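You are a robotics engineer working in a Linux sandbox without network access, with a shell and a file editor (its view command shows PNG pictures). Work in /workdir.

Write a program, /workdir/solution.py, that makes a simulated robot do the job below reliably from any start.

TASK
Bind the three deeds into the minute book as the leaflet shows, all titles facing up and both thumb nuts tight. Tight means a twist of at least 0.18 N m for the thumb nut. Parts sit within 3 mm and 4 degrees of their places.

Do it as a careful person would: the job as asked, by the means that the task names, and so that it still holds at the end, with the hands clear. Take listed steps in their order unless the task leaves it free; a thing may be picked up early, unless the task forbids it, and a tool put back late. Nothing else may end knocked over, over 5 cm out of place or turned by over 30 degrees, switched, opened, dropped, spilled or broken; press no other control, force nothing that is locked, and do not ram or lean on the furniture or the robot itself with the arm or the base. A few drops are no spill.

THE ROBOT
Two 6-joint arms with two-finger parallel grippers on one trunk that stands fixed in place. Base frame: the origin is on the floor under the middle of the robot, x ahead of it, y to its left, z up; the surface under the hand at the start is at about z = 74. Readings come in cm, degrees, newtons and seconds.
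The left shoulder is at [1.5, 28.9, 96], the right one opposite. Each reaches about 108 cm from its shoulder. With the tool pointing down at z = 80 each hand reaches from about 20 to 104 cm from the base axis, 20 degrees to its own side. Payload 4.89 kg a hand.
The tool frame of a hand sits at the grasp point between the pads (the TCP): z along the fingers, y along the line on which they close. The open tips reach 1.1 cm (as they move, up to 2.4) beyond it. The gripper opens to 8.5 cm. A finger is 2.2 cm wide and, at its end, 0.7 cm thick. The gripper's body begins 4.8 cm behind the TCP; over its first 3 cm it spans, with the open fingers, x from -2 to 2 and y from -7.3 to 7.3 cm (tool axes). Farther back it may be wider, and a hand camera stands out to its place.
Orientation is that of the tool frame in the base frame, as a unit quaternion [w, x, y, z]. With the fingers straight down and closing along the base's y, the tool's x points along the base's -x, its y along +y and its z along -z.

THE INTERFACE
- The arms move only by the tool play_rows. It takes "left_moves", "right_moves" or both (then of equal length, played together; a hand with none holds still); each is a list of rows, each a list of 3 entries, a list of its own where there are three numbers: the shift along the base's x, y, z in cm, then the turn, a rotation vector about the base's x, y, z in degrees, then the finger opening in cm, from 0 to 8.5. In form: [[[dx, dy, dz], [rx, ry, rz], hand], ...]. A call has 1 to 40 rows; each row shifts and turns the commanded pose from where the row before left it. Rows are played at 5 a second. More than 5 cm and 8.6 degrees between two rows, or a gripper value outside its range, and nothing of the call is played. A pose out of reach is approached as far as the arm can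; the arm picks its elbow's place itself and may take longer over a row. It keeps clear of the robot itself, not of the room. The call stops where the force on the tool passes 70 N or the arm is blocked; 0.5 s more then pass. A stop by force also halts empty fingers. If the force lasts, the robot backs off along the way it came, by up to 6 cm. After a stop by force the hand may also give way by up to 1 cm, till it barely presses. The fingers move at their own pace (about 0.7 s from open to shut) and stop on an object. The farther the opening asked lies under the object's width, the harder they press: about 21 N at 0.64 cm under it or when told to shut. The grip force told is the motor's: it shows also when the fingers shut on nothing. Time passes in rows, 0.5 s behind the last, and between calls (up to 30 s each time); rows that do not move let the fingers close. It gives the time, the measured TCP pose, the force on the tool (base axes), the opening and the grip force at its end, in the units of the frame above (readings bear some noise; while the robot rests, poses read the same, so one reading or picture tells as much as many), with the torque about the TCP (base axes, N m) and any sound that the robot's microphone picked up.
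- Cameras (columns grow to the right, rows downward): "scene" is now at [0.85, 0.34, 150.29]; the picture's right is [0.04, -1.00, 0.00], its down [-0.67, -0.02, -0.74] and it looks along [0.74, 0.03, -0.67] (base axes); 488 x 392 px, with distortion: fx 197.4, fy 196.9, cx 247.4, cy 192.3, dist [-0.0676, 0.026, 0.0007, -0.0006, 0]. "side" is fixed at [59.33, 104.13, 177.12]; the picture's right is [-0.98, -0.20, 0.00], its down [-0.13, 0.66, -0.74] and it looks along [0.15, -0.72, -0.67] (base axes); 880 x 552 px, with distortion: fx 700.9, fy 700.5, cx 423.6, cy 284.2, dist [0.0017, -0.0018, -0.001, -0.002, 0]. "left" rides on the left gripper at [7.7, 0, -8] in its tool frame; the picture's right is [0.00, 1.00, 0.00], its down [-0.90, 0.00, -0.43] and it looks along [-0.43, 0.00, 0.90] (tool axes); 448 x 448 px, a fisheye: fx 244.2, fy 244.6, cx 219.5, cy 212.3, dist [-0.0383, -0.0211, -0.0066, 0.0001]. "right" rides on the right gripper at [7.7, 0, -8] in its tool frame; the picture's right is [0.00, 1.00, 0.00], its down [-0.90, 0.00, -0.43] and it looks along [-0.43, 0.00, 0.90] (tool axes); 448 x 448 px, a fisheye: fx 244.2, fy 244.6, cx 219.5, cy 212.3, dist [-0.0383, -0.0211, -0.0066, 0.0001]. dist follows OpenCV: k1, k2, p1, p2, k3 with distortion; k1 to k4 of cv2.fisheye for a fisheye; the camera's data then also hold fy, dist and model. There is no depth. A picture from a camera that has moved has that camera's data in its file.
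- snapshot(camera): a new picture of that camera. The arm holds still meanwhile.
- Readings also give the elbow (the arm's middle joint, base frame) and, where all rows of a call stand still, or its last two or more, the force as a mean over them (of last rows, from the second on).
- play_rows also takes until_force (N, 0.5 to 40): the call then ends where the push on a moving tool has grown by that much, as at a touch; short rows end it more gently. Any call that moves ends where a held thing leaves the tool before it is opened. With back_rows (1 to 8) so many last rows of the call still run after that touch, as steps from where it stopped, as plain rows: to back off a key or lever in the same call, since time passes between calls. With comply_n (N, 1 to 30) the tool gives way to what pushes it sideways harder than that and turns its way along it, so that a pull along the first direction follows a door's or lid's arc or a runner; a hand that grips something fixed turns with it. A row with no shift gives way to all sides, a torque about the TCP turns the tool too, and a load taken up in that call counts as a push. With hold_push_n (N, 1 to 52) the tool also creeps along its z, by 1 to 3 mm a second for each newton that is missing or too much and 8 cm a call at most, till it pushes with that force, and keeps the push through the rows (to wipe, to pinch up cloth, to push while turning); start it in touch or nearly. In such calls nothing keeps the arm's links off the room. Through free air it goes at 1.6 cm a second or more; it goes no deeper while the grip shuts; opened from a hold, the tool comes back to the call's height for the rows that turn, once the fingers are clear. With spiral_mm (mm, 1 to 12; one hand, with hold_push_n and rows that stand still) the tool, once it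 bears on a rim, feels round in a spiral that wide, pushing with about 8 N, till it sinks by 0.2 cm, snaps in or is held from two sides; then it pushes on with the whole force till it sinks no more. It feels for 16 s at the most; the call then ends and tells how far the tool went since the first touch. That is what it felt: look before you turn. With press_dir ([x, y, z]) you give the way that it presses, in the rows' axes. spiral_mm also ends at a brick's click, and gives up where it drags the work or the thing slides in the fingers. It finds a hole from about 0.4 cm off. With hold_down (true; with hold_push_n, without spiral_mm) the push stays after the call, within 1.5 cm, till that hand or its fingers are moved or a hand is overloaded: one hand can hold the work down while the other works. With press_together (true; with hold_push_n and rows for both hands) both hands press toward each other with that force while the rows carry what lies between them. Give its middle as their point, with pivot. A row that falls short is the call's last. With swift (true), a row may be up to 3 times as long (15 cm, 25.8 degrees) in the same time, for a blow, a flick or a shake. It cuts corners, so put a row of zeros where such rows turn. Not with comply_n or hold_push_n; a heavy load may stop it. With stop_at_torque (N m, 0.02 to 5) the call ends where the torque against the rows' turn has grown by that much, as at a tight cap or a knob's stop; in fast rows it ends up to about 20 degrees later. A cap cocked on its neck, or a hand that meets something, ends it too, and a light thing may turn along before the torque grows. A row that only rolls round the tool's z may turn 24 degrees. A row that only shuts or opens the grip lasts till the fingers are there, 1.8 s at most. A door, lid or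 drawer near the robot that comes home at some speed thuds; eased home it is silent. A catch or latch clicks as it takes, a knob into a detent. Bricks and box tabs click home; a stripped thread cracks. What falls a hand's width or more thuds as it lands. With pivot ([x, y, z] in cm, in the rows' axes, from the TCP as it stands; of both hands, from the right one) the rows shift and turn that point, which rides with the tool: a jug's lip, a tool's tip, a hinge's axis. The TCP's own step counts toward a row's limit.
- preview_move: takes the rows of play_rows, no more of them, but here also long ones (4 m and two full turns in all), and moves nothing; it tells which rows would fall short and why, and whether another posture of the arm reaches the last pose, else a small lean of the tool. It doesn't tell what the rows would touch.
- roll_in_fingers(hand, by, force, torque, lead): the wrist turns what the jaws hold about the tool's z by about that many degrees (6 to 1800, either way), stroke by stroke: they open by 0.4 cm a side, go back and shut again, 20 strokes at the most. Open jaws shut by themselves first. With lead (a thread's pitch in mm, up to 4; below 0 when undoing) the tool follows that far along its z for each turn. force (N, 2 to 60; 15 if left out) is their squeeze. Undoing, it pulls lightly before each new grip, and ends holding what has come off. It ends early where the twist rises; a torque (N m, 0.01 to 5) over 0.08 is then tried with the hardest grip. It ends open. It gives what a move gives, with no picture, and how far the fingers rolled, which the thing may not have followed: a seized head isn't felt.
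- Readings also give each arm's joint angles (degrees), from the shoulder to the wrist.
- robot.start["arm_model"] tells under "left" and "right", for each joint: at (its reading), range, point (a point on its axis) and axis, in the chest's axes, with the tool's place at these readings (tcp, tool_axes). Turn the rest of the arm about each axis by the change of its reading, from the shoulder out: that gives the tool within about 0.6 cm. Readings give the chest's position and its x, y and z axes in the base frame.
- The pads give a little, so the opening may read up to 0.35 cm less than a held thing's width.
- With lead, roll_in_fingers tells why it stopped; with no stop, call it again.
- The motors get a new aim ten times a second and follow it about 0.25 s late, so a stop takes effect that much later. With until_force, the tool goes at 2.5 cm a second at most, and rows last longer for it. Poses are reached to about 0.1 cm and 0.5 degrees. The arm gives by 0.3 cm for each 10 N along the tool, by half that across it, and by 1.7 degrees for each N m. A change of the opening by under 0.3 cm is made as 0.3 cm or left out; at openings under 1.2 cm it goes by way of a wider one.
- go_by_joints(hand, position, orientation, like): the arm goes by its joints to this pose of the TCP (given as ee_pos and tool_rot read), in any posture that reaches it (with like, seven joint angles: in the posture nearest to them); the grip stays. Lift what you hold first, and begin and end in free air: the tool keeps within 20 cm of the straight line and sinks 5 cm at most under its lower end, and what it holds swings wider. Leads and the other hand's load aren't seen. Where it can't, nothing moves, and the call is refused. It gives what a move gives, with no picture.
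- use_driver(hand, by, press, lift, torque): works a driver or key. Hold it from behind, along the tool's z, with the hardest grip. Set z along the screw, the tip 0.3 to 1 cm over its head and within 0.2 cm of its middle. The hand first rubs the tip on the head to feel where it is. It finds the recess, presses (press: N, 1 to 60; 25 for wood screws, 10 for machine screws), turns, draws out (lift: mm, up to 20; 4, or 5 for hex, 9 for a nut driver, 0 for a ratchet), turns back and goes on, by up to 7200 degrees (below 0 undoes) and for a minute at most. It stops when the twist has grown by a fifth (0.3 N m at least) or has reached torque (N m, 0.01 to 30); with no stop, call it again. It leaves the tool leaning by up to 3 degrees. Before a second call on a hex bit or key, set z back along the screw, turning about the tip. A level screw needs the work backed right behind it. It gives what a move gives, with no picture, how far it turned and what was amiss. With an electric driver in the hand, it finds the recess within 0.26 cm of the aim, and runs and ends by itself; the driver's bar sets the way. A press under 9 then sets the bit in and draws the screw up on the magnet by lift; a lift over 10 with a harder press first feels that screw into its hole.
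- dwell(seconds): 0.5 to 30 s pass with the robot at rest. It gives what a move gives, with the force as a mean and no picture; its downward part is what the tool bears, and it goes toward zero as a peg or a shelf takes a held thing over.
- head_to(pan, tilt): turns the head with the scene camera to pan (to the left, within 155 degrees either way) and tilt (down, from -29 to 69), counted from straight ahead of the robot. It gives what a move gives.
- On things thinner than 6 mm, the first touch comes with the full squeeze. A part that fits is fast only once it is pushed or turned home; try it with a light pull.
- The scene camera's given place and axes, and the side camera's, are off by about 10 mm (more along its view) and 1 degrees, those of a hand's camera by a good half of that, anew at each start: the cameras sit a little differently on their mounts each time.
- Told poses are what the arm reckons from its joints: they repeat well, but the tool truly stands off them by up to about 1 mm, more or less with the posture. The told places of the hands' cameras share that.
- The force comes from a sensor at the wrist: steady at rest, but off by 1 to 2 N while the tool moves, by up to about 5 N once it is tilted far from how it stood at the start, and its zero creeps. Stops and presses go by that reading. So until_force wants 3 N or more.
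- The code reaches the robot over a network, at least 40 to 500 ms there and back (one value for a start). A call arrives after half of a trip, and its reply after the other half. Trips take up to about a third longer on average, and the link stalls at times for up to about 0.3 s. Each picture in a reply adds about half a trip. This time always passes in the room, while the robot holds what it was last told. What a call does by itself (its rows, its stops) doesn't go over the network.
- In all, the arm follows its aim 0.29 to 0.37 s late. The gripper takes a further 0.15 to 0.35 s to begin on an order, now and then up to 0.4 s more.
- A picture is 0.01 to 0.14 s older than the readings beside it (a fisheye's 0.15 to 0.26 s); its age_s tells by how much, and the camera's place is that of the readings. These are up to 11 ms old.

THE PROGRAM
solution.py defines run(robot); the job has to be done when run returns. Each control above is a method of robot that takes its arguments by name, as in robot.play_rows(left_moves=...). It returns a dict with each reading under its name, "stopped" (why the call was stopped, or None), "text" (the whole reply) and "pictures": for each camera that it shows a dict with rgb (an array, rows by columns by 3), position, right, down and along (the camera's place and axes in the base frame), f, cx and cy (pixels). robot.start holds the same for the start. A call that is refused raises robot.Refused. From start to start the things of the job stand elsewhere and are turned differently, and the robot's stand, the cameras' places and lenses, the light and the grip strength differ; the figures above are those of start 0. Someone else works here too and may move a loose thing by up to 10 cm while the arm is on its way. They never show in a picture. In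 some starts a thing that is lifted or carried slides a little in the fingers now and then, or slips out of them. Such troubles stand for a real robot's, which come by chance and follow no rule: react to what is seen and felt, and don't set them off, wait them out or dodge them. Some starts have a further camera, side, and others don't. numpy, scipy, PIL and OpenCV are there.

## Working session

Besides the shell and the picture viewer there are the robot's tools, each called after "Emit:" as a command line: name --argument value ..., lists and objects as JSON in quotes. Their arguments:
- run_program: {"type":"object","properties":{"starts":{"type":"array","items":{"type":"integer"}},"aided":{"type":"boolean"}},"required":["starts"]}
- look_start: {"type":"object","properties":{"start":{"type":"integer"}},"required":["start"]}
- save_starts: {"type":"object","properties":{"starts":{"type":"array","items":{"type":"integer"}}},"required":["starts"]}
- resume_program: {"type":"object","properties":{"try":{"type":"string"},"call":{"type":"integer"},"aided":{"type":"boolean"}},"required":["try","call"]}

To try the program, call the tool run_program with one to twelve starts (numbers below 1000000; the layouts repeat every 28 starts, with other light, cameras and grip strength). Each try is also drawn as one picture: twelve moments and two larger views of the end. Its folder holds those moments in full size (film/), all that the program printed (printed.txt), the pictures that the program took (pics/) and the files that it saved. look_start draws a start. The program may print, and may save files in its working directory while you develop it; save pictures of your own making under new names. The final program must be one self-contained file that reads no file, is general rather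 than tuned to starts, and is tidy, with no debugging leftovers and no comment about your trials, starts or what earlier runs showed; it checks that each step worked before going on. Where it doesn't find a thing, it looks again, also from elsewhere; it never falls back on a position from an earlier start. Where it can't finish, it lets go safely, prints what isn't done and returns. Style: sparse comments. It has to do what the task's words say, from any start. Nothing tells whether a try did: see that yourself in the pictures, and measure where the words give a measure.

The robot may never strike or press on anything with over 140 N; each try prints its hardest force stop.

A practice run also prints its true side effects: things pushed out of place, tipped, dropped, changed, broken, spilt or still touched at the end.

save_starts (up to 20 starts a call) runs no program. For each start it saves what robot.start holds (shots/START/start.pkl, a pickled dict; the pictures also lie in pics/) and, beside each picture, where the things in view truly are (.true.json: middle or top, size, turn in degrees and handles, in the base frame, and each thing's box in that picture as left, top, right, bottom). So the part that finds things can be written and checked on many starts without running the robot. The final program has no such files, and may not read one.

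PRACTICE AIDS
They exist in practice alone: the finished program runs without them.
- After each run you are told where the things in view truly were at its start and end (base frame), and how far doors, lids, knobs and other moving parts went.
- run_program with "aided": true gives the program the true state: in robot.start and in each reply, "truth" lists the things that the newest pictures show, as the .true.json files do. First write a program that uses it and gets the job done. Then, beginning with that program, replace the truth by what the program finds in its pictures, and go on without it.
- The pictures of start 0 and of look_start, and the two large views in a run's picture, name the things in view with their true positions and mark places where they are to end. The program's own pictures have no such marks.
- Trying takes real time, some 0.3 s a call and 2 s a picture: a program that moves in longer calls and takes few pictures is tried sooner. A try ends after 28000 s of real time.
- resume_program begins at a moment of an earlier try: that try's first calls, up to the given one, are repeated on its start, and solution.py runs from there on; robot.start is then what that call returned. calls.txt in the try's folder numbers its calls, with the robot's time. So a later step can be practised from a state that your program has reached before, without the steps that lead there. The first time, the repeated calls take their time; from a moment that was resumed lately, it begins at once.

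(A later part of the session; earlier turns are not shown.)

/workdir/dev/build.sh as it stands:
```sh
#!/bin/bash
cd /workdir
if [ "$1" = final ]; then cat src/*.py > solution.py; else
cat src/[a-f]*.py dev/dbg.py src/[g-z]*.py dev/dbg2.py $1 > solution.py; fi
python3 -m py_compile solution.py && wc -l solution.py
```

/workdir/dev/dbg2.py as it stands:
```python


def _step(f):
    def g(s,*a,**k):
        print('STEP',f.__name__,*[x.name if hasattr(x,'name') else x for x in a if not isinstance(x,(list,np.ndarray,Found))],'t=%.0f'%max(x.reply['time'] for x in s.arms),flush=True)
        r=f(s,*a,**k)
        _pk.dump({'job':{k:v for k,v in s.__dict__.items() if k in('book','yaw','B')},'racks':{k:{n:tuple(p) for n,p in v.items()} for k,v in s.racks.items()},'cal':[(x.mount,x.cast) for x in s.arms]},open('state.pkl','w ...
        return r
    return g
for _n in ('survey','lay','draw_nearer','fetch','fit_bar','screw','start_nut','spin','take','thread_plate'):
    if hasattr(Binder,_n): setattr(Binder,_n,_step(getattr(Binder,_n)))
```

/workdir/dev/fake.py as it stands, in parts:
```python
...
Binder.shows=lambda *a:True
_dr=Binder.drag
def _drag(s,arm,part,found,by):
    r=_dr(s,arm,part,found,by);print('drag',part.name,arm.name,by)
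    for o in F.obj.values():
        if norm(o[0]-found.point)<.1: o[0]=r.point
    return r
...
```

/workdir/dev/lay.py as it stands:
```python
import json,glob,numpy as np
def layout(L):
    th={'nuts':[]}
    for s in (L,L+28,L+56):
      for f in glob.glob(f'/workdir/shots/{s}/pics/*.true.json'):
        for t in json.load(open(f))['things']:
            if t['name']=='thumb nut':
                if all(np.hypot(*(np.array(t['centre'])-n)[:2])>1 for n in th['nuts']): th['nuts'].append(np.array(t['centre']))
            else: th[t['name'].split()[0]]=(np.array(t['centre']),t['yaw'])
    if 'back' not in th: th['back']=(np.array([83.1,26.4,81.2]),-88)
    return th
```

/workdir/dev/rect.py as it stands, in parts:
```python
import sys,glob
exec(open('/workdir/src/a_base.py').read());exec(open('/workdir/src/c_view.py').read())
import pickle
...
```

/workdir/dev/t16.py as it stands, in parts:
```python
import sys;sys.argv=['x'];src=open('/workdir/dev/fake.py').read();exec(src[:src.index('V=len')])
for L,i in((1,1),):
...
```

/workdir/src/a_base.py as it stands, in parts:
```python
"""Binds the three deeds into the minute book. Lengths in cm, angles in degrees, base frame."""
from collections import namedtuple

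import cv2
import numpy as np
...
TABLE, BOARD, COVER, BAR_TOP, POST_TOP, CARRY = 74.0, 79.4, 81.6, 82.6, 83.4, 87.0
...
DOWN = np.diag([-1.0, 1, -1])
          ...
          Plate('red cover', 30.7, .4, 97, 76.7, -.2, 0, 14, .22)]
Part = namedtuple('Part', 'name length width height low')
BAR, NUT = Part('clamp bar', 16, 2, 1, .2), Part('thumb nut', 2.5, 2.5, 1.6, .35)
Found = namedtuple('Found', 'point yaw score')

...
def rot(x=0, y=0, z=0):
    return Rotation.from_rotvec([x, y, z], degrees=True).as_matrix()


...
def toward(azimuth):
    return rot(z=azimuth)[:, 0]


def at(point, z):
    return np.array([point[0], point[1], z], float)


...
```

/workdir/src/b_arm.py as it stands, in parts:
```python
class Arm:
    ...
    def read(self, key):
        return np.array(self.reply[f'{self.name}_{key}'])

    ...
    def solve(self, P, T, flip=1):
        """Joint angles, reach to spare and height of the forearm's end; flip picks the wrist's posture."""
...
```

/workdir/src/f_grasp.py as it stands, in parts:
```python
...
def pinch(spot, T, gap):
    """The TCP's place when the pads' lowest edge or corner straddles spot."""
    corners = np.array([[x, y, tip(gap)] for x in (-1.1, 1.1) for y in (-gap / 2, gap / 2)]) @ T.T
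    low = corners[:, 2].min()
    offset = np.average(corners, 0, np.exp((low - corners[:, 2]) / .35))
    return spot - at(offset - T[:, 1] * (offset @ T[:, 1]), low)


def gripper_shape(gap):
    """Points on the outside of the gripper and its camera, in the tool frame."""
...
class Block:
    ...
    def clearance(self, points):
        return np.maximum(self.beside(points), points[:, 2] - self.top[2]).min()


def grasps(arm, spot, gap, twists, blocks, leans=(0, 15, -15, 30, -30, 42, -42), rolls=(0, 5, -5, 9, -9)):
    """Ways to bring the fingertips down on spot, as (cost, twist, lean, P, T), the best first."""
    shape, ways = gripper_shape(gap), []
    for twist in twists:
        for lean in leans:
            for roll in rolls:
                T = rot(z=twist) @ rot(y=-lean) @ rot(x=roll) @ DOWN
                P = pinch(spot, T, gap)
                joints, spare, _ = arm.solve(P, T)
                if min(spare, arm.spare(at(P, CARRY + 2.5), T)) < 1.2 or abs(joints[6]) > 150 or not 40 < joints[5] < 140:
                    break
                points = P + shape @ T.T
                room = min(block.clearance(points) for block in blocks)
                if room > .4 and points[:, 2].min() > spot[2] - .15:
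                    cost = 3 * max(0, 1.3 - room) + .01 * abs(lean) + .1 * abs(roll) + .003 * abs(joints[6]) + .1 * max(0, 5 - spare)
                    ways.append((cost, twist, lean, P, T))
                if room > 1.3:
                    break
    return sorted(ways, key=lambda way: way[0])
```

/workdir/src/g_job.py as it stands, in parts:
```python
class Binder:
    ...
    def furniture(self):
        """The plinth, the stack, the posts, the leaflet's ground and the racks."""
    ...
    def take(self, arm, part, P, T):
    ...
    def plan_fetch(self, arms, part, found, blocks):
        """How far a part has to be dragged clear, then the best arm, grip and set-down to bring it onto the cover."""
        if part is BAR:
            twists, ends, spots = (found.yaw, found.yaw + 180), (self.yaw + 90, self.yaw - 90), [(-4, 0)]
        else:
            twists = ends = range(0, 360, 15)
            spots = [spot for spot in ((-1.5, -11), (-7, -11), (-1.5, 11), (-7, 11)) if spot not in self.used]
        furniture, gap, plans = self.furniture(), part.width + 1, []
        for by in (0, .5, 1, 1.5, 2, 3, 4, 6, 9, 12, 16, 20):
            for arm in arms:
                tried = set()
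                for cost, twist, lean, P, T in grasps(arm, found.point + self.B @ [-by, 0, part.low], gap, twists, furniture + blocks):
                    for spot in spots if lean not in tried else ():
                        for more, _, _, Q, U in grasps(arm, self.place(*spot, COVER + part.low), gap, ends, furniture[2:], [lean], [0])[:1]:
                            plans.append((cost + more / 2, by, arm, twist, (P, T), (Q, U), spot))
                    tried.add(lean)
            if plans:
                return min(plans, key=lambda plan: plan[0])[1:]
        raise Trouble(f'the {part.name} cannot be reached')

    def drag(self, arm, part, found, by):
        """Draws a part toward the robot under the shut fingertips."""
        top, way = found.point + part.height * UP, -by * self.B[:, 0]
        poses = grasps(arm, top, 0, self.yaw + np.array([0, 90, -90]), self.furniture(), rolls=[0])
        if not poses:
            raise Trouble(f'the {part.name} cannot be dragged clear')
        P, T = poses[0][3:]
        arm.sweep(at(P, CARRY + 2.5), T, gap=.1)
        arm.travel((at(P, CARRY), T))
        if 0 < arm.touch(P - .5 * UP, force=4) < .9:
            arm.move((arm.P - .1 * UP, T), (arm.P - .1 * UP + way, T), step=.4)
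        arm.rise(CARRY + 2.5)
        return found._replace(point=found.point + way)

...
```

View /workdir/w/m.png

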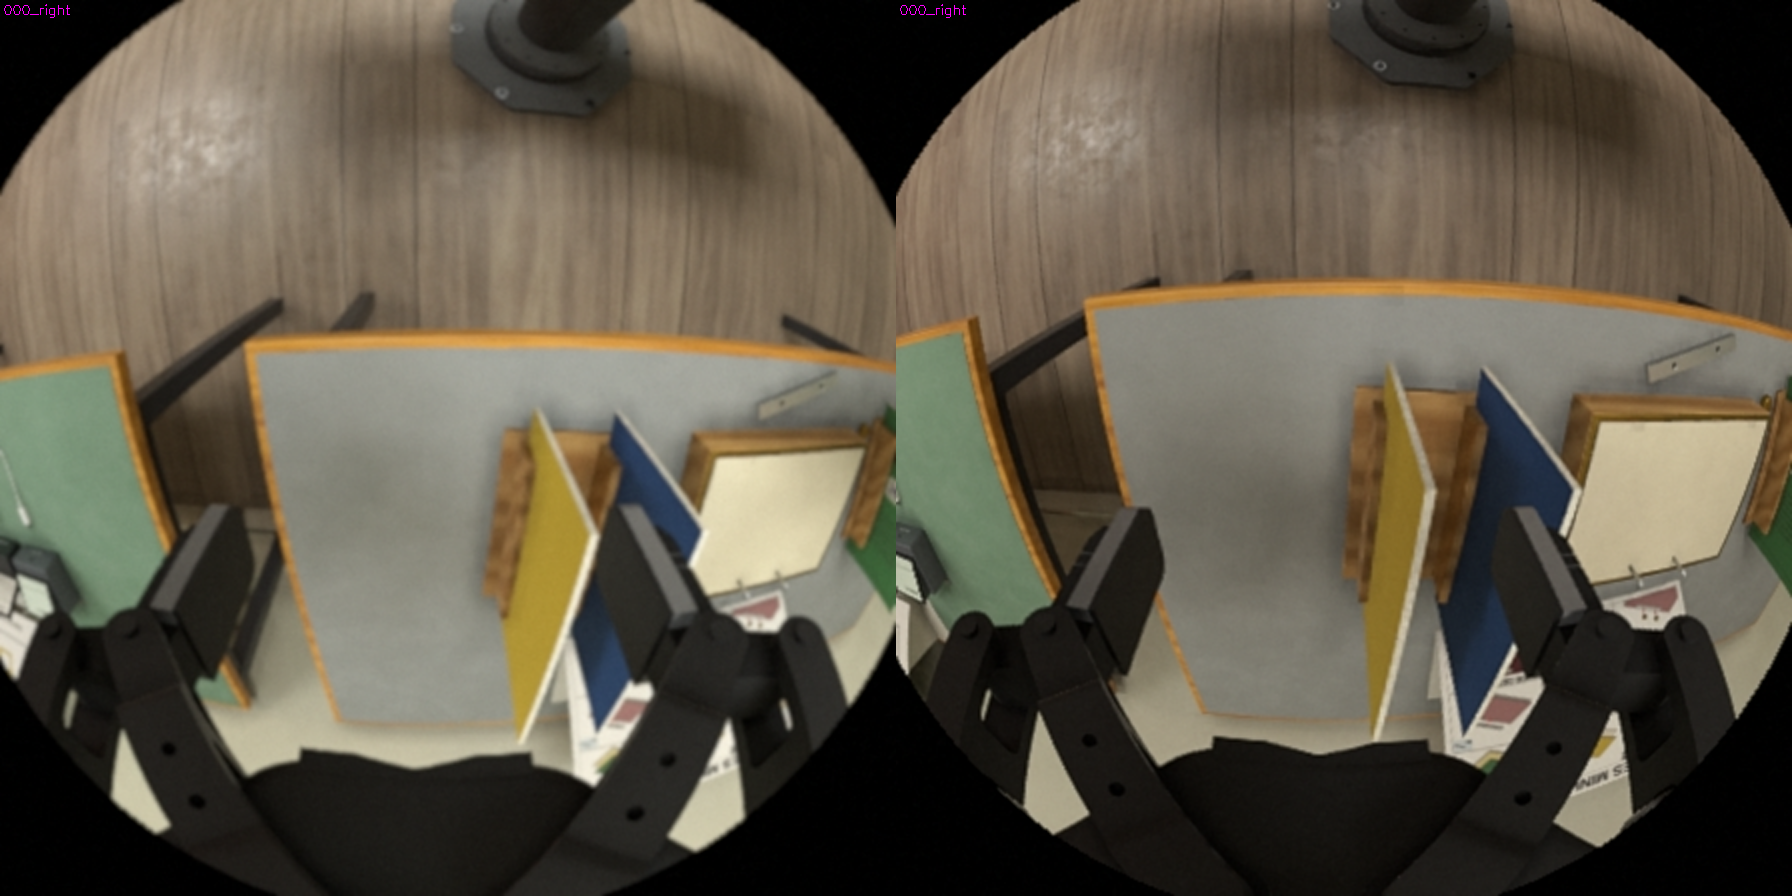

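```bash
cd /workdir && python3 - <<'EOF'
s=open('src/f_grasp.py').read()
i=s.index('def grasps(')
s=s[:i]+'''def grasps(arm, spot, gap, twists, blocks, leans=(0, 15, -15, 30, -30, 42, -42), rolls=(0,), shifts=(0,)):
    """Ways to bring the fingertips down on spot, as (cost, twist, lean, P, T), the best first."""
    shape, ways = gripper_shape(gap), []
    for twist, lean in product(twists, leans):
        for roll, shift in product(rolls, shifts):
            T = rot(z=twist) @ rot(y=-lean) @ rot(x=roll) @ DOWN
            P = pinch(spot - shift * np.sign(lean) * toward(twist), T, gap)
            joints, spare, _ = arm.solve(P, T)
            if arm.spare(at(P, CARRY + 2.5), T) < .6 or abs(joints[6]) > 150 or not 40 < joints[5] < 140:
                continue
            room = min(block.clearance(P + shape @ T.T) for block in blocks)
            if room > .4:
                cost = 3 * max(0, 1.3 - room) + .01 * abs(lean) + .1 * abs(roll) + shift + .003 * abs(joints[6]) + .1 * max(0, 5 - spare)
                ways.append((cost, twist, lean, P, T))
            if not -2 < room < 1.3:
                break
    return sorted(ways, key=lambda way: way[0])


'''
open('src/f_grasp.py','w').write(s)
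s=open('src/a_base.py').read()
s=s.replace("from collections import namedtuple\n","from collections import namedtuple\nfrom itertools import product\n")
s=s.replace("""Part = namedtuple('Part', 'name length width height low')
BAR, NUT = Part('clamp bar', 16, 2, 1, .2), Part('thumb nut', 2.5, 2.5, 1.6, .35)
""","""# low is the fingertips' height over the ground; rolls and shifts are the liberties that a grip may take.
Part = namedtuple('Part', 'name length width height low rolls shifts')
BAR = Part('clamp bar', 16, 2, 1, .22, (0, 5, -5), (0,))
NUT = Part('thumb nut', 2.5, 2.5, 1.6, .35, (0, 5, -5, 10, -10), (0, .7))
""")
open('src/a_base.py','w').write(s)
s=open('src/g_job.py').read()
s=s.replace("""                tried = set()
                for cost, twist, lean, P, T in grasps(arm, found.point + self.B @ [-by, 0, part.low], gap, twists, furniture + blocks):
""","""                point, tried = found.point + self.B @ [-by, 0, part.low], set()
                for cost, twist, lean, P, T in grasps(arm, point, gap, twists, furniture + blocks, rolls=part.rolls, shifts=part.shifts):
""")
s=s.replace("furniture[2:], [lean], [0])[:1]","furniture[2:], [lean])[:1]")
s=s.replace("self.furniture(), rolls=[0])","self.furniture())")
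open('src/g_job.py','w').write(s)
s=open('dev/fake.py').read()
s=s.replace("_dr=Binder.drag","""_tk=Binder.take
def _take(s,arm,part,P,T):
    if F.step[:5]=='fetch': print('  take',part.name,arm.name,'tilt %.0f roll %.0f room %.1f'%(np.degrees(np.arccos(-T[2,2])),np.degrees(np.arcsin(T[2,1])),min(b.clearance(P+gripper_shape(part.width+1)@T.T) for b in s.furniture())),end=';')
    return _tk(s,arm,part,P,T)
Binder.take=_take
_dr=Binder.drag""").replace("print('drag',part.name,arm.name,by)","print(' DRAG',part.name,arm.name,by,end=';')")
open('dev/fake.py','w').write(s)
EOF
time python3 dev/fake.py | sed 's/stroke True 0.0//' | grep -v -e '^$' -e 'The deeds' | paste -s -d'  \n'
```

```text
== layout 0 2 nuts   take thumb nut left tilt 0 roll 0 room 2.9;  take thumb nut right tilt 0 roll 0 room 1.3;  take clamp bar left tilt 0 roll 0 room 1.9; t 624 calls 255 pics 41 []
== layout 1 2 nuts   take thumb nut left tilt 0 roll 0 room 1.4;  take thumb nut right tilt 30 roll 0 room 0.7;  take clamp bar left tilt 42 roll 4 room 1.5; t 624 calls 255 pics 41 []
== layout 2 2 nuts   take thumb nut left tilt 0 roll 0 room 1.7;  take thumb nut left tilt 0 roll 0 room 3.5; DRAG clamp bar left 1.5;  take clamp bar left tilt 16 roll -5 room 0.8; t 630 calls 256 pics 41 []
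== layout 3 2 nuts   take thumb nut left tilt 0 roll 0 room 2.3;  take thumb nut left tilt 0 roll 0 room 2.2;  take clamp bar left tilt 5 roll 5 room 1.2; t 619 calls 254 pics 41 []
== layout 4 2 nuts   take thumb nut left tilt nan roll 0 room 1.8;  take thumb nut right tilt 0 roll 0 room 1.4;  take clamp bar right tilt 16 roll -5 room 0.5; t 629 calls 258 pics 41 []
== layout 5 2 nuts   take thumb nut left tilt 0 roll 0 room 3.8;  take thumb nut left tilt 5 roll 5 room 1.4;  take clamp bar left tilt 42 roll 4 room 1.3; t 637 calls 261 pics 41 []
== layout 6 2 nuts   take thumb nut left tilt 42 roll 0 room 1.3;  take thumb nut right tilt 0 roll 0 room 1.8;  take clamp bar left tilt 16 roll 5 room 1.5; t 621 calls 255 pics 41 []
== layout 7 2 nuts   take thumb nut left tilt 15 roll 0 room 1.4;  take thumb nut left tilt 0 roll 0 room 2.1;  take clamp bar right tilt 42 roll 0 room 1.6; t 634 calls 257 pics 41 []
== layout 8 2 nuts   take thumb nut left tilt 0 roll 0 room 2.0;  take thumb nut left tilt 0 roll 0 room 1.8;  take clamp bar left tilt 16 roll 5 room 1.5; t 631 calls 261 pics 41 []
== layout 9 2 nuts   take thumb nut left tilt 0 roll 0 room 1.7;  take thumb nut left tilt 15 roll 0 room 1.2; DRAG clamp bar left 1.5;  take clamp bar left tilt 16 roll 5 room 0.8; t 648 calls 262 pics 43 []
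== layout 10 2 nuts   take thumb nut left tilt 0 roll 0 room 2.8;  take thumb nut left tilt 0 roll 0 room 1.3;  take clamp bar left tilt 30 roll 4 room 1.2; t 623 calls 254 pics 41 []
== layout 11 2 nuts   take thumb nut left tilt 0 roll 0 room 1.6;  take thumb nut right tilt 0 roll 0 room 1.7; DRAG clamp bar left 1.0;  take clamp bar left tilt 5 roll 5 room 1.0; t 641 calls 261 pics 42 []
== layout 12 2 nuts   take thumb nut left tilt 0 roll 0 room 2.0;  take thumb nut left tilt 0 roll 0 room 2.1;  take clamp bar right tilt 16 roll -5 room 1.2; t 621 calls 254 pics 40 []
== layout 13 2 nuts   take thumb nut left tilt 0 roll 0 room 1.6;  take thumb nut left tilt 0 roll 0 room 2.8; DRAG clamp bar left 1.5;  take clamp bar left tilt 16 roll 5 room 1.1; t 636 calls 259 pics 42 []
== layout 14 2 nuts   take thumb nut left tilt 0 roll 0 room 3.8;  take thumb nut right tilt 0 roll 0 room 3.7;  take clamp bar left tilt 42 roll 4 room 1.3; t 620 calls 255 pics 41 []
== layout 15 2 nuts   take thumb nut left tilt 0 roll 0 room 1.5;  take thumb nut right tilt 0 roll 0 room 0.7; DRAG clamp bar left 2.0;  take clamp bar left tilt 42 roll 4 room 1.2; t 646 calls 263 pics 43 []
== layout 16 2 nuts   take thumb nut left tilt 0 roll 0 room 1.4;  take thumb nut right tilt 15 roll 0 room 1.4;  take clamp bar left tilt 16 roll 5 room 0.6; t 622 calls 255 pics 41 []
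== layout 17 2 nuts   take thumb nut right tilt 0 roll 0 room 1.6;  take thumb nut left tilt 0 roll 0 room 1.6; DRAG clamp bar left 3.5;  take clamp bar left tilt 42 roll 0 room 1.3; t 631 calls 259 pics 41 []
== layout 18 2 nuts   take thumb nut left tilt 0 roll 0 room 2.0;  take thumb nut left tilt 0 roll 0 room 1.9;  take clamp bar left tilt 42 roll 4 room 1.1; t 638 calls 261 pics 41 []
== layout 19 2 nuts   take thumb nut left tilt 0 roll 0 room 3.6;  take thumb nut left tilt 0 roll 0 room 2.8; DRAG clamp bar left 1.0;  take clamp bar left tilt 5 roll -5 room 1.1; t 640 calls 259 pics 42 []
== layout 20 2 nuts   take thumb nut left tilt 0 roll 0 room 2.2;  take thumb nut right tilt 15 roll 0 room 1.8;  take clamp bar left tilt 16 roll -5 room 0.7; t 626 calls 255 pics 41 []
== layout 21 2 nuts   take thumb nut left tilt 0 roll 0 room 2.3;  take thumb nut left tilt 0 roll 0 room 1.3;  take clamp bar right tilt 30 roll 0 room 1.4; t 628 calls 257 pics 41 []
== layout 22 2 nuts   take thumb nut left tilt 0 roll 0 room 2.2;  take thumb nut left tilt 0 roll 0 room 3.2; DRAG clamp bar left 2.0;  take clamp bar left tilt 16 roll 5 room 1.0; t 626 calls 257 pics 41 []
== layout 23 2 nuts   take thumb nut left tilt 0 roll 0 room 2.0;  take thumb nut left tilt 15 roll 0 room 1.4;  take clamp bar right tilt 42 roll 0 room 1.9; t 635 calls 258 pics 42 []
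== layout 24 2 nuts   take thumb nut left tilt 0 roll 0 room 1.4;  take thumb nut right tilt 0 roll 0 room 3.3;  take clamp bar left tilt 42 roll 4 room 1.1; t 622 calls 256 pics 41 []
== layout 25 2 nuts   take thumb nut left tilt 0 roll 0 room 1.3;  take thumb nut right tilt 15 roll 0 room 1.6;  take clamp bar left tilt 15 roll 0 room 1.7; t 623 calls 255 pics 41 []
== layout 26 2 nuts   take thumb nut left tilt 0 roll 0 room 1.5;  take thumb nut left tilt 16 roll 5 room 1.3; DRAG clamp bar right 1.0;  take clamp bar right tilt 16 roll -5 room 1.1; t 636 calls 259 pics 41 []
== layout 27 2 nuts   take thumb nut left tilt 0 roll 0 room 2.8;  take thumb nut right tilt 0 roll 0 room 2.5; DRAG clamp bar left 2.0;  take clamp bar left tilt 5 roll 5 room 0.9; t 635 calls 259 pics 41 []/workdir/dev/fake.py:75: RuntimeWarning: invalid value encountered in arccos
  if F.step[:5]=='fetch': print('  take',part.name,arm.name,'tilt %.0f roll %.0f room %.1f'%(np.degrees(np.arccos(-T[2,2])),np.degrees(np.arcsin(T[2,1])),min(b.clearance(P+gripper_shape(part.width+1)@T.T) for b in s.furniture())),end=';')

real	1m51.541s
user	1m51.559s
sys	0m0.092s
```

```bash
cd /workdir && dev/build.sh
```

```text
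1026 solution.py
```

Emit:
run_program --starts '[0,1,5,7,8,15,16,17,18,19,22,27]' --aided true

```text
start 0: the program ran to its end; ended at 759 s after 367 calls; force stops 0; side effects: none; picture: runs/025_start0/film.png
truly, at the start (base frame, cm): yellow punched deed middle [83.1, -32.5, 85.5], turned 1.0 degrees; green punched deed middle [82.8, 27.3, 85.5], turned 175.0 degrees; blue punched deed middle [83.0, -23.5, 85.5], turned 1.0 degrees; red book cover middle [83.6, 36.3, 86.0], turned 175.0 degrees; clamp bar middle [67.6, 12.8, 74.5], turned -95.0 degrees; thumb nut middle [86.3, 48.9, 74.8], turned -99.0 degrees; thumb nut middle [88.4, -16.8, 74.8], turned 90.0 degrees; back board middle [86.4, 4.0, 81.2], turned -95.0 degrees
truly, at the end (base frame, cm): yellow punched deed middle [86.4, 4.1, 79.7], turned -95.0 degrees; green punched deed middle [86.4, 4.1, 80.3], turned -95.0 degrees; blue punched deed middle [86.5, 4.1, 80.9], turned -95.0 degrees; red book cover middle [86.5, 4.0, 81.4], turned -95.0 degrees; clamp bar middle [95.6, 3.4, 82.1], turned -94.0 degrees; thumb nut middle [95.3, -0.6, 83.4], turned -125.0 degrees; thumb nut middle [95.9, 7.4, 83.4], turned 11.0 degrees
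.07] g 3.28 0.1
  t=717 l [95.48  7.18 85.3 ] dP [-0.03  0.   -0.06] dR [ 0.3 -0.   0. ] F [1.6, -2.3, 0.0] M [0.01, 0.02, 0.09] g 2.52 21.0
  t=718 l [95.48  7.19 85.3 ] dP [-0.03  0.   -0.06] dR [ 0.3 -0.   0. ] F [1.9, -2.2, 0.5] M [0.14, 0.11, 0.16] g 2.52 21.3
  t=724 l [95.69  7.75 85.33] dP [-0.03  0.   -0.03] dR [-0.3 -0.3  0.2] F [5.0, -2.2, -0.1] M [-0.09, 0.03, 0.04] g 2.48 20.4
  t=726 l [95.69  7.75 85.32] dP [-0.03  0.   -0.04] dR [-0.3 -0.3  0.2] F [1.3, -0.2, -0.5] M [-0.08, 0.09, -0.07] g 3.36 0.0
stroke False 0.11
  t=729 l [95.47  7.21 85.29] dP [-0.04  0.02 -0.07] dR [0.4 0.1 0.1] F [0.8, -0.8, -0.2] M [0.08, 0.1, 0.12] g 3.36 0.1
  t=730 l [95.46  7.21 85.29] dP [-0.05  0.02 -0.07] dR [ 0.4  0.1 -0. ] F [0.7, -1.0, 0.0] M [0.08, 0.1, 0.13] g 3.36 0.1
  t=732 l [95.46  7.19 85.3 ] dP [-0.05  0.   -0.06] dR [ 0.3  0.1 -0.1] F [0.6, -1.7, 0.4] M [0.14, 0.09, 0.15] g 2.48 20.6
  t=732 l [95.46  7.19 85.3 ] dP [-0.04 -0.02 -0.06] dR [ 0.4  0.1 -0. ] F [1.0, -2.0, -0.1] M [0.02, 0.03, 0.13] g 2.48 20.4
  t=737 l [95.68  7.76 85.3 ] dP [-0.04 -0.01 -0.06] dR [-0.1 -0.2 -0. ] F [1.8, -0.4, 0.5] M [-0.04, 0.15, 0.09] g 2.48 20.0
  t=739 l [95.68  7.85 85.34] dP [-0.04  0.08 -0.02] dR [-0.1 -0.2 -0. ] F [1.9, -0.1, 0.0] M [-0.04, 0.19, -0.11] g 3.36 0.1
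stroke False 0.2
  t=742 l [95.41  7.26 85.31] dP [-0.09  0.05 -0.05] dR [ 0.1  0.1 -0. ] F [1.2, -0.8, -0.2] M [0.07, 0.13, 0.14] g 3.36 0.1
  t=743 l [95.43  7.26 85.34] dP [-0.07  0.05 -0.02] dR [-0.   0.1 -0.2] F [1.1, -0.5, 0.0] M [0.03, 0.14, 0.09] g 3.36 0.0
  t=744 l [95.43  7.21 85.35] dP [-0.07  0.   -0.01] dR [-0.   0.1 -0.2] F [2.8, -3.1, 0.0] M [0.07, 0.13, 0.12] g 2.48 20.9
  t=745 l [95.43  7.21 85.35] dP [-0.06 -0.02 -0.01] dR [-0.   0.1 -0.2] F [1.3, -3.0, 0.7] M [-0.06, 0.15, 0.1] g 2.48 20.9
  t=751 l [95.65  7.82 85.31] dP [-0.06  0.03 -0.05] dR [-0.1 -0.   0.2] F [1.3, -1.0, 0.4] M [-0.03, 0.19, 0.02] g 2.48 21.2
  t=752 l [95.66  7.82 85.3 ] dP [-0.05  0.03 -0.06] dR [-0.1 -0.  -0.2] F [1.6, -0.3, -0.1] M [-0.02, 0.15, -0.09] g 3.36 0.2
stroke False 0.11
  t=754 l [95.65  7.83 89.4 ] dP [-0.06  0.04 -0.1 ] dR [-0.1 -0.  -0.2] F [2.1, 0.0, -1.2] M [-0.13, 0.18, -0.13] g 3.36 0.1
  t=755 l [ 95.64   7.83 103.89] dP [-0.07  0.04 -0.11] dR [-0.1  0.1 -0.2] F [1.5, -0.1, -1.0] M [-0.1, 0.11, -0.08] g 3.36 0.0
  t=759 l [ 54.93  50.01 111.92] dP [-0.07  0.01 -0.08] dR [ 0.2 -0.2 -0.2] F [0.3, -0.2, -0.1] M [0.02, 0.01, 0.02] g 3.36 0.1
The deeds are bound and both nuts are tight.

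start 1: the program ran to its end; ended at 793 s after 383 calls; force stops 0; side effects: none; picture: runs/025_start1/film.png
truly, at the start (base frame, cm): yellow punched deed middle [83.1, -16.9, 85.5], turned -3.0 degrees; green punched deed middle [81.1, 47.9, 85.5], turned -172.0 degrees; blue punched deed middle [83.5, -7.9, 85.5], turned -3.0 degrees; red book cover middle [79.8, 56.9, 86.0], turned -172.0 degrees; clamp bar middle [66.1, 20.5, 74.5], turned 109.0 degrees; thumb nut middle [71.5, 39.9, 74.8], turned 42.0 degrees; deed holder middle [83.3, -12.4, 77.0], turned -93.0 degrees; back board middle [83.2, 19.9, 81.2], turned -89.0 degrees
truly, at the end (base frame, cm): yellow punched deed middle [83.3, 19.8, 79.7], turned -90.0 degrees; green punched deed middle [83.2, 19.8, 80.3], turned -90.0 degrees; blue punched deed middle [83.3, 19.9, 80.9], turned -90.0 degrees; red book cover middle [83.3, 19.9, 81.4], turned -90.0 degrees; clamp bar middle [92.4, 19.8, 82.1], turned 91.0 degrees; thumb nut middle [92.4, 23.9, 83.8], turned -83.0 degrees; thumb nut middle [92.5, 15.9, 83.4], turned 0.0 degrees; deed holder middle [80.5, 52.4, 77.0], turned -82.0 degrees
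0 t0.0 z[80.6, 81.2]; red book cover [83.3, 19.9, 81.4] y-90.0 t0.0 z[81.2, 81.6]; clamp bar [92.4, 19.8, 82.1] y91.0 t0.0 z[81.6, 82.6]; thumb nut [92.4, 23.9, 83.8] y-83.0 t0.0 z[83.0, 84.6]; thumb nut [92.5, 15.9, 83.4] y0.0 t0.0 z[82.6, 84.2]; back board [83.2, 19.8, 81.2] y-90.0 t0.0 z[79.0, 83.4];
FIND find_nut Found(point=([98.11, 20.63, 74.  ]), yaw=0, score=np.float32(0.7364069)) 0.1s
FIND find_nut Found(point=([97.8 , 11.08, 74.  ]), yaw=0, score=np.float32(0.71003234)) 0.0s
FIND find_bar None 0.5s
the thumb nut cannot be reached; trying again
  t=777 l [ 54.97  49.97 111.87] dP [-0.03 -0.03 -0.13] dR [ 0.3 -0.4 -0.1] F [0.1, 0.5, 0.0] M [-0.05, 0.02, -0.01] g 8.53 0.1
STEP screw 4 t=777
STEP start_nut -11.763998635780071 t=777
  t=781 l [ 82.93  19.79 105.22] dP [-0.1 -0.1  0. ] dR [ 0.3 -0.1  0. ] F [-0.1, 1.0, 0.2] M [-0.14, -0.03, -0.05] g 8.53 0.1
LOOK v051 left | yellow punched deed [83.3, 19.8, 79.7] y-90.0 t0.0 z[79.4, 80.0]; green punched deed [83.2, 19.8, 80.3] y-90.0 t0.0 z[80.0, 80.6]; blue punched deed [83.3, 19.9, 80.9] y-90.0 t0.0 z[80.6, 81.2]; red book cover [83.3, 19.9, 81.4] y-90.0 t0.0 z[81.2, 81.6]; clamp bar [92.4, 19.8, 82.1] y91.0 t0.0 z[81.6, 82.6]; thumb nut [92.4, 23.9, 83.8] y-83.0 t0.0 z[83.0, 84.6]; thumb nut [92.5, 15.9, 83.4] y0.0 t0.0 z[82.6, 84.2]; back board [83.2, 19.8, 81.2] y-90.0 t0.0 z[79.0, 83.4];
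FIND find_nut None 0.0s
STEP fetch thumb nut t=781
  t=785 l [ 74.06  39.69 114.21] dP [-0.02 -0.11 -0.15] dR [ 0.2 -0.1  0. ] F [-0.1, 1.2, 0.2] M [-0.16, -0.04, -0.03] g 8.53 0.0
LOOK v052 left | yellow punched deed [83.3, 19.8, 79.7] y-90.0 t0.0 z[79.4, 80.0]; green punched deed [83.2, 19.8, 80.3] y-90.0 t0.0 z[80.0, 80.6]; blue punched deed [83.3, 19.9, 80.9] y-90.0 t0.0 z[80.6, 81.2]; red book cover [83.3, 19.9, 81.4] y-90.0 t0.0 z[81.2, 81.6]; clamp bar [92.4, 19.8, 82.1] y91.0 t0.0 z[81.6, 82.6]; thumb nut [92.4, 23.9, 83.8] y-83.0 t0.0 z[83.0, 84.6]; thumb nut [92.5, 15.9, 83.4] y0.0 t0.0 z[82.6, 84.2]; back board [83.2, 19.8, 81.2] y-90.0 t0.0 z[79.0, 83.4];
FIND find_nut Found(point=([99.33, 19.71, 74.  ]), yaw=0, score=np.float32(0.68711036)) 0.1s
FIND find_nut Found(point=([97.82, 11.02, 74.  ]), yaw=0, score=np.float32(0.660612)) 0.0s
FIND find_bar None 0.5s
the thumb nut cannot be reached; giving up
  t=793 l [ 54.98  49.87 111.87] dP [-0.02 -0.13 -0.13] dR [-0.1 -0.4  0. ] F [-0.1, 0.6, 0.4] M [-0.06, -0.03, -0.03] g 8.53 0.1
Stopped: the thumb nut cannot be reached. Not done: tighten the left nut

start 5: the program ran to its end; ended at 186 s after 88 calls; force stops 0; side effects: none; picture: runs/025_start5/film.png
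truly, at the start (base frame, cm): yellow punched deed middle [89.1, -13.3, 85.5], turned 3.0 degrees; green punched deed middle [86.1, 51.2, 85.5], turned 173.0 degrees; blue punched deed middle [88.6, -4.3, 85.5], turned 3.0 degrees; red book cover middle [87.3, 60.2, 86.0], turned 173.0 degrees; clamp bar middle [72.2, 26.6, 74.5], turned -60.0 degrees; thumb nut middle [67.3, 50.2, 74.8], turned -144.0 degrees; thumb nut middle [89.6, 4.0, 74.8], turned 20.0 degrees; back board middle [88.9, 24.2, 81.2], turned -86.0 degrees; deed holder middle [86.7, 55.7, 77.0], turned -97.0 degrees
truly, at the end (base frame, cm): yellow punched deed middle [88.9, 24.3, 79.7], turned -86.0 degrees; green punched deed middle [86.1, 51.2, 85.5], turned 173.0 degrees; blue punched deed middle [88.5, -4.2, 85.5], turned 3.0 degrees; red book cover middle [87.3, 60.2, 86.0], turned 173.0 degrees; clamp bar middle [72.2, 26.6, 74.5], turned -60.0 degrees; thumb nut middle [67.3, 50.2, 74.8], turned -144.0 degrees; thumb nut middle [89.6, 4.0, 74.8], turned 20.0 degrees
.3, 79.7] y-86.0 t0.0 z[79.4, 80.0]; green punched deed [86.1, 51.2, 85.5] y173.0 t90.0 z[75.0, 96.0]; blue punched deed [88.5, -4.2, 85.5] y3.0 t90.0 z[75.0, 96.0]; red book cover [87.3, 60.2, 86.0] y173.0 t90.0 z[75.0, 97.0]; clamp bar [72.2, 26.6, 74.5] y-60.0 t0.0 z[74.0, 75.0]; thumb nut [67.3, 50.2, 74.8] y-144.0 t0.0 z[74.0, 75.6]; thumb nut [89.6, 4.0, 74.8] y20.0 t0.0 z[74.0, 75.6]; back board [89.0, 24.2, 81.2] y-86.0 t0.0 z[79.0, 83.4];
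FIND find_plate yellow deed Found(point=([88.63, 36.85, 96.  ]), yaw=(3.5), score=(0.7812305360164239)) 0.1s
  t=172 l [ 85.29  27.65 109.4 ] dP [0.02 0.02 0.02] dR [ 0.3  0.  -0.1] F [-0.8, 0.4, 0.3] M [-0.09, -0.1, -0.01] g 3.0 0.1
LOOK v020 left | yellow punched deed [88.9, 24.3, 79.7] y-86.0 t0.0 z[79.4, 80.0]; green punched deed [86.1, 51.2, 85.5] y173.0 t90.0 z[75.0, 96.0]; blue punched deed [88.5, -4.2, 85.5] y3.0 t90.0 z[75.0, 96.0]; red book cover [87.3, 60.2, 86.0] y173.0 t90.0 z[75.0, 97.0]; clamp bar [72.2, 26.6, 74.5] y-60.0 t0.0 z[74.0, 75.0]; thumb nut [67.3, 50.2, 74.8] y-144.0 t0.0 z[74.0, 75.6]; thumb nut [89.6, 4.0, 74.8] y20.0 t0.0 z[74.0, 75.6]; back board [89.0, 24.2, 81.2] y-86.0 t0.0 z[79.0, 83.4];
FIND find_plate yellow deed Found(point=([91.08, 35.22, 96.  ]), yaw=(3.5), score=(0.8123697518994915)) 0.1s
STEP draw_nearer left yellow deed t=172
  t=174 l [ 91.04  35.23 104.04] dP [-0.04  0.01  0.04] dR [ 0.1 -0.  -0.1] F [-0.4, -0.2, 0.7] M [0.01, -0.07, 0.01] g 3.0 0.1
  t=175 l [91.11 35.26 99.51] dP [0.03 0.04 0.01] dR [ 0.2  0.1 -0.1] F [0.0, 0.0, 0.7] M [0.0, -0.01, 0.01] g 3.0 0.0
  t=178 l [91.12 35.2  94.97] dP [ 0.04 -0.02 -0.03] dR [ 0.2  0.1 -0.1] F [0.2, 0.2, 0.8] M [-0.04, 0.01, 0.01] g 3.0 0.1
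  t=179 l [91.11 35.2  94.98] dP [ 0.03 -0.02 -0.02] dR [ 0.2  0.1 -0.1] F [-0.3, 0.2, 0.8] M [-0.05, -0.06, 0.01] g 0.0 29.7
  t=181 l [91.11 35.2  94.98] dP [ 0.03 -0.02 -0.02] dR [ 0.2  0.1 -0.1] F [0.0, -0.1, 0.7] M [0.0, -0.01, 0.01] g 3.0 0.1
the yellow deed was missed; giving up
  t=183 l [ 91.13  35.21 104.02] dP [ 0.05 -0.01  0.02] dR [ 0.2 -0.  -0.1] F [0.0, -0.2, -0.1] M [0.03, 0.0, -0.02] g 3.0 0.2
  t=186 l [ 54.98  50.02 111.95] dP [-0.02  0.02 -0.05] dR [ 0.1  0.1 -0.2] F [-0.2, -0.6, -0.4] M [0.09, -0.03, -0.01] g 3.0 0.1
Stopped: the yellow deed was missed. Not done: lay the yellow deed, lay the green deed, lay the blue deed, lay the red cover, bring the first nut, bring the second nut, bring the clamp bar, fit the clamp bar, tighten the right nut, tighten the left nut

start 7: the program ran to its end; ended at 680 s after 303 calls; force stops 0; side effects: none; picture: runs/025_start7/film.png
truly, at the start (base frame, cm): yellow punched deed middle [80.6, -17.8, 85.5], turned 16.0 degrees; green punched deed middle [85.0, 45.9, 85.5], turned 177.0 degrees; blue punched deed middle [78.1, -9.2, 85.5], turned 16.0 degrees; red book cover middle [85.4, 54.9, 86.0], turned 177.0 degrees; clamp bar middle [69.2, 24.6, 74.5], turned -116.0 degrees; thumb nut middle [95.4, 63.7, 74.8], turned -44.0 degrees; thumb nut middle [68.4, 8.2, 74.8], turned -100.0 degrees; deed holder middle [79.3, -13.5, 77.0], turned -74.0 degrees
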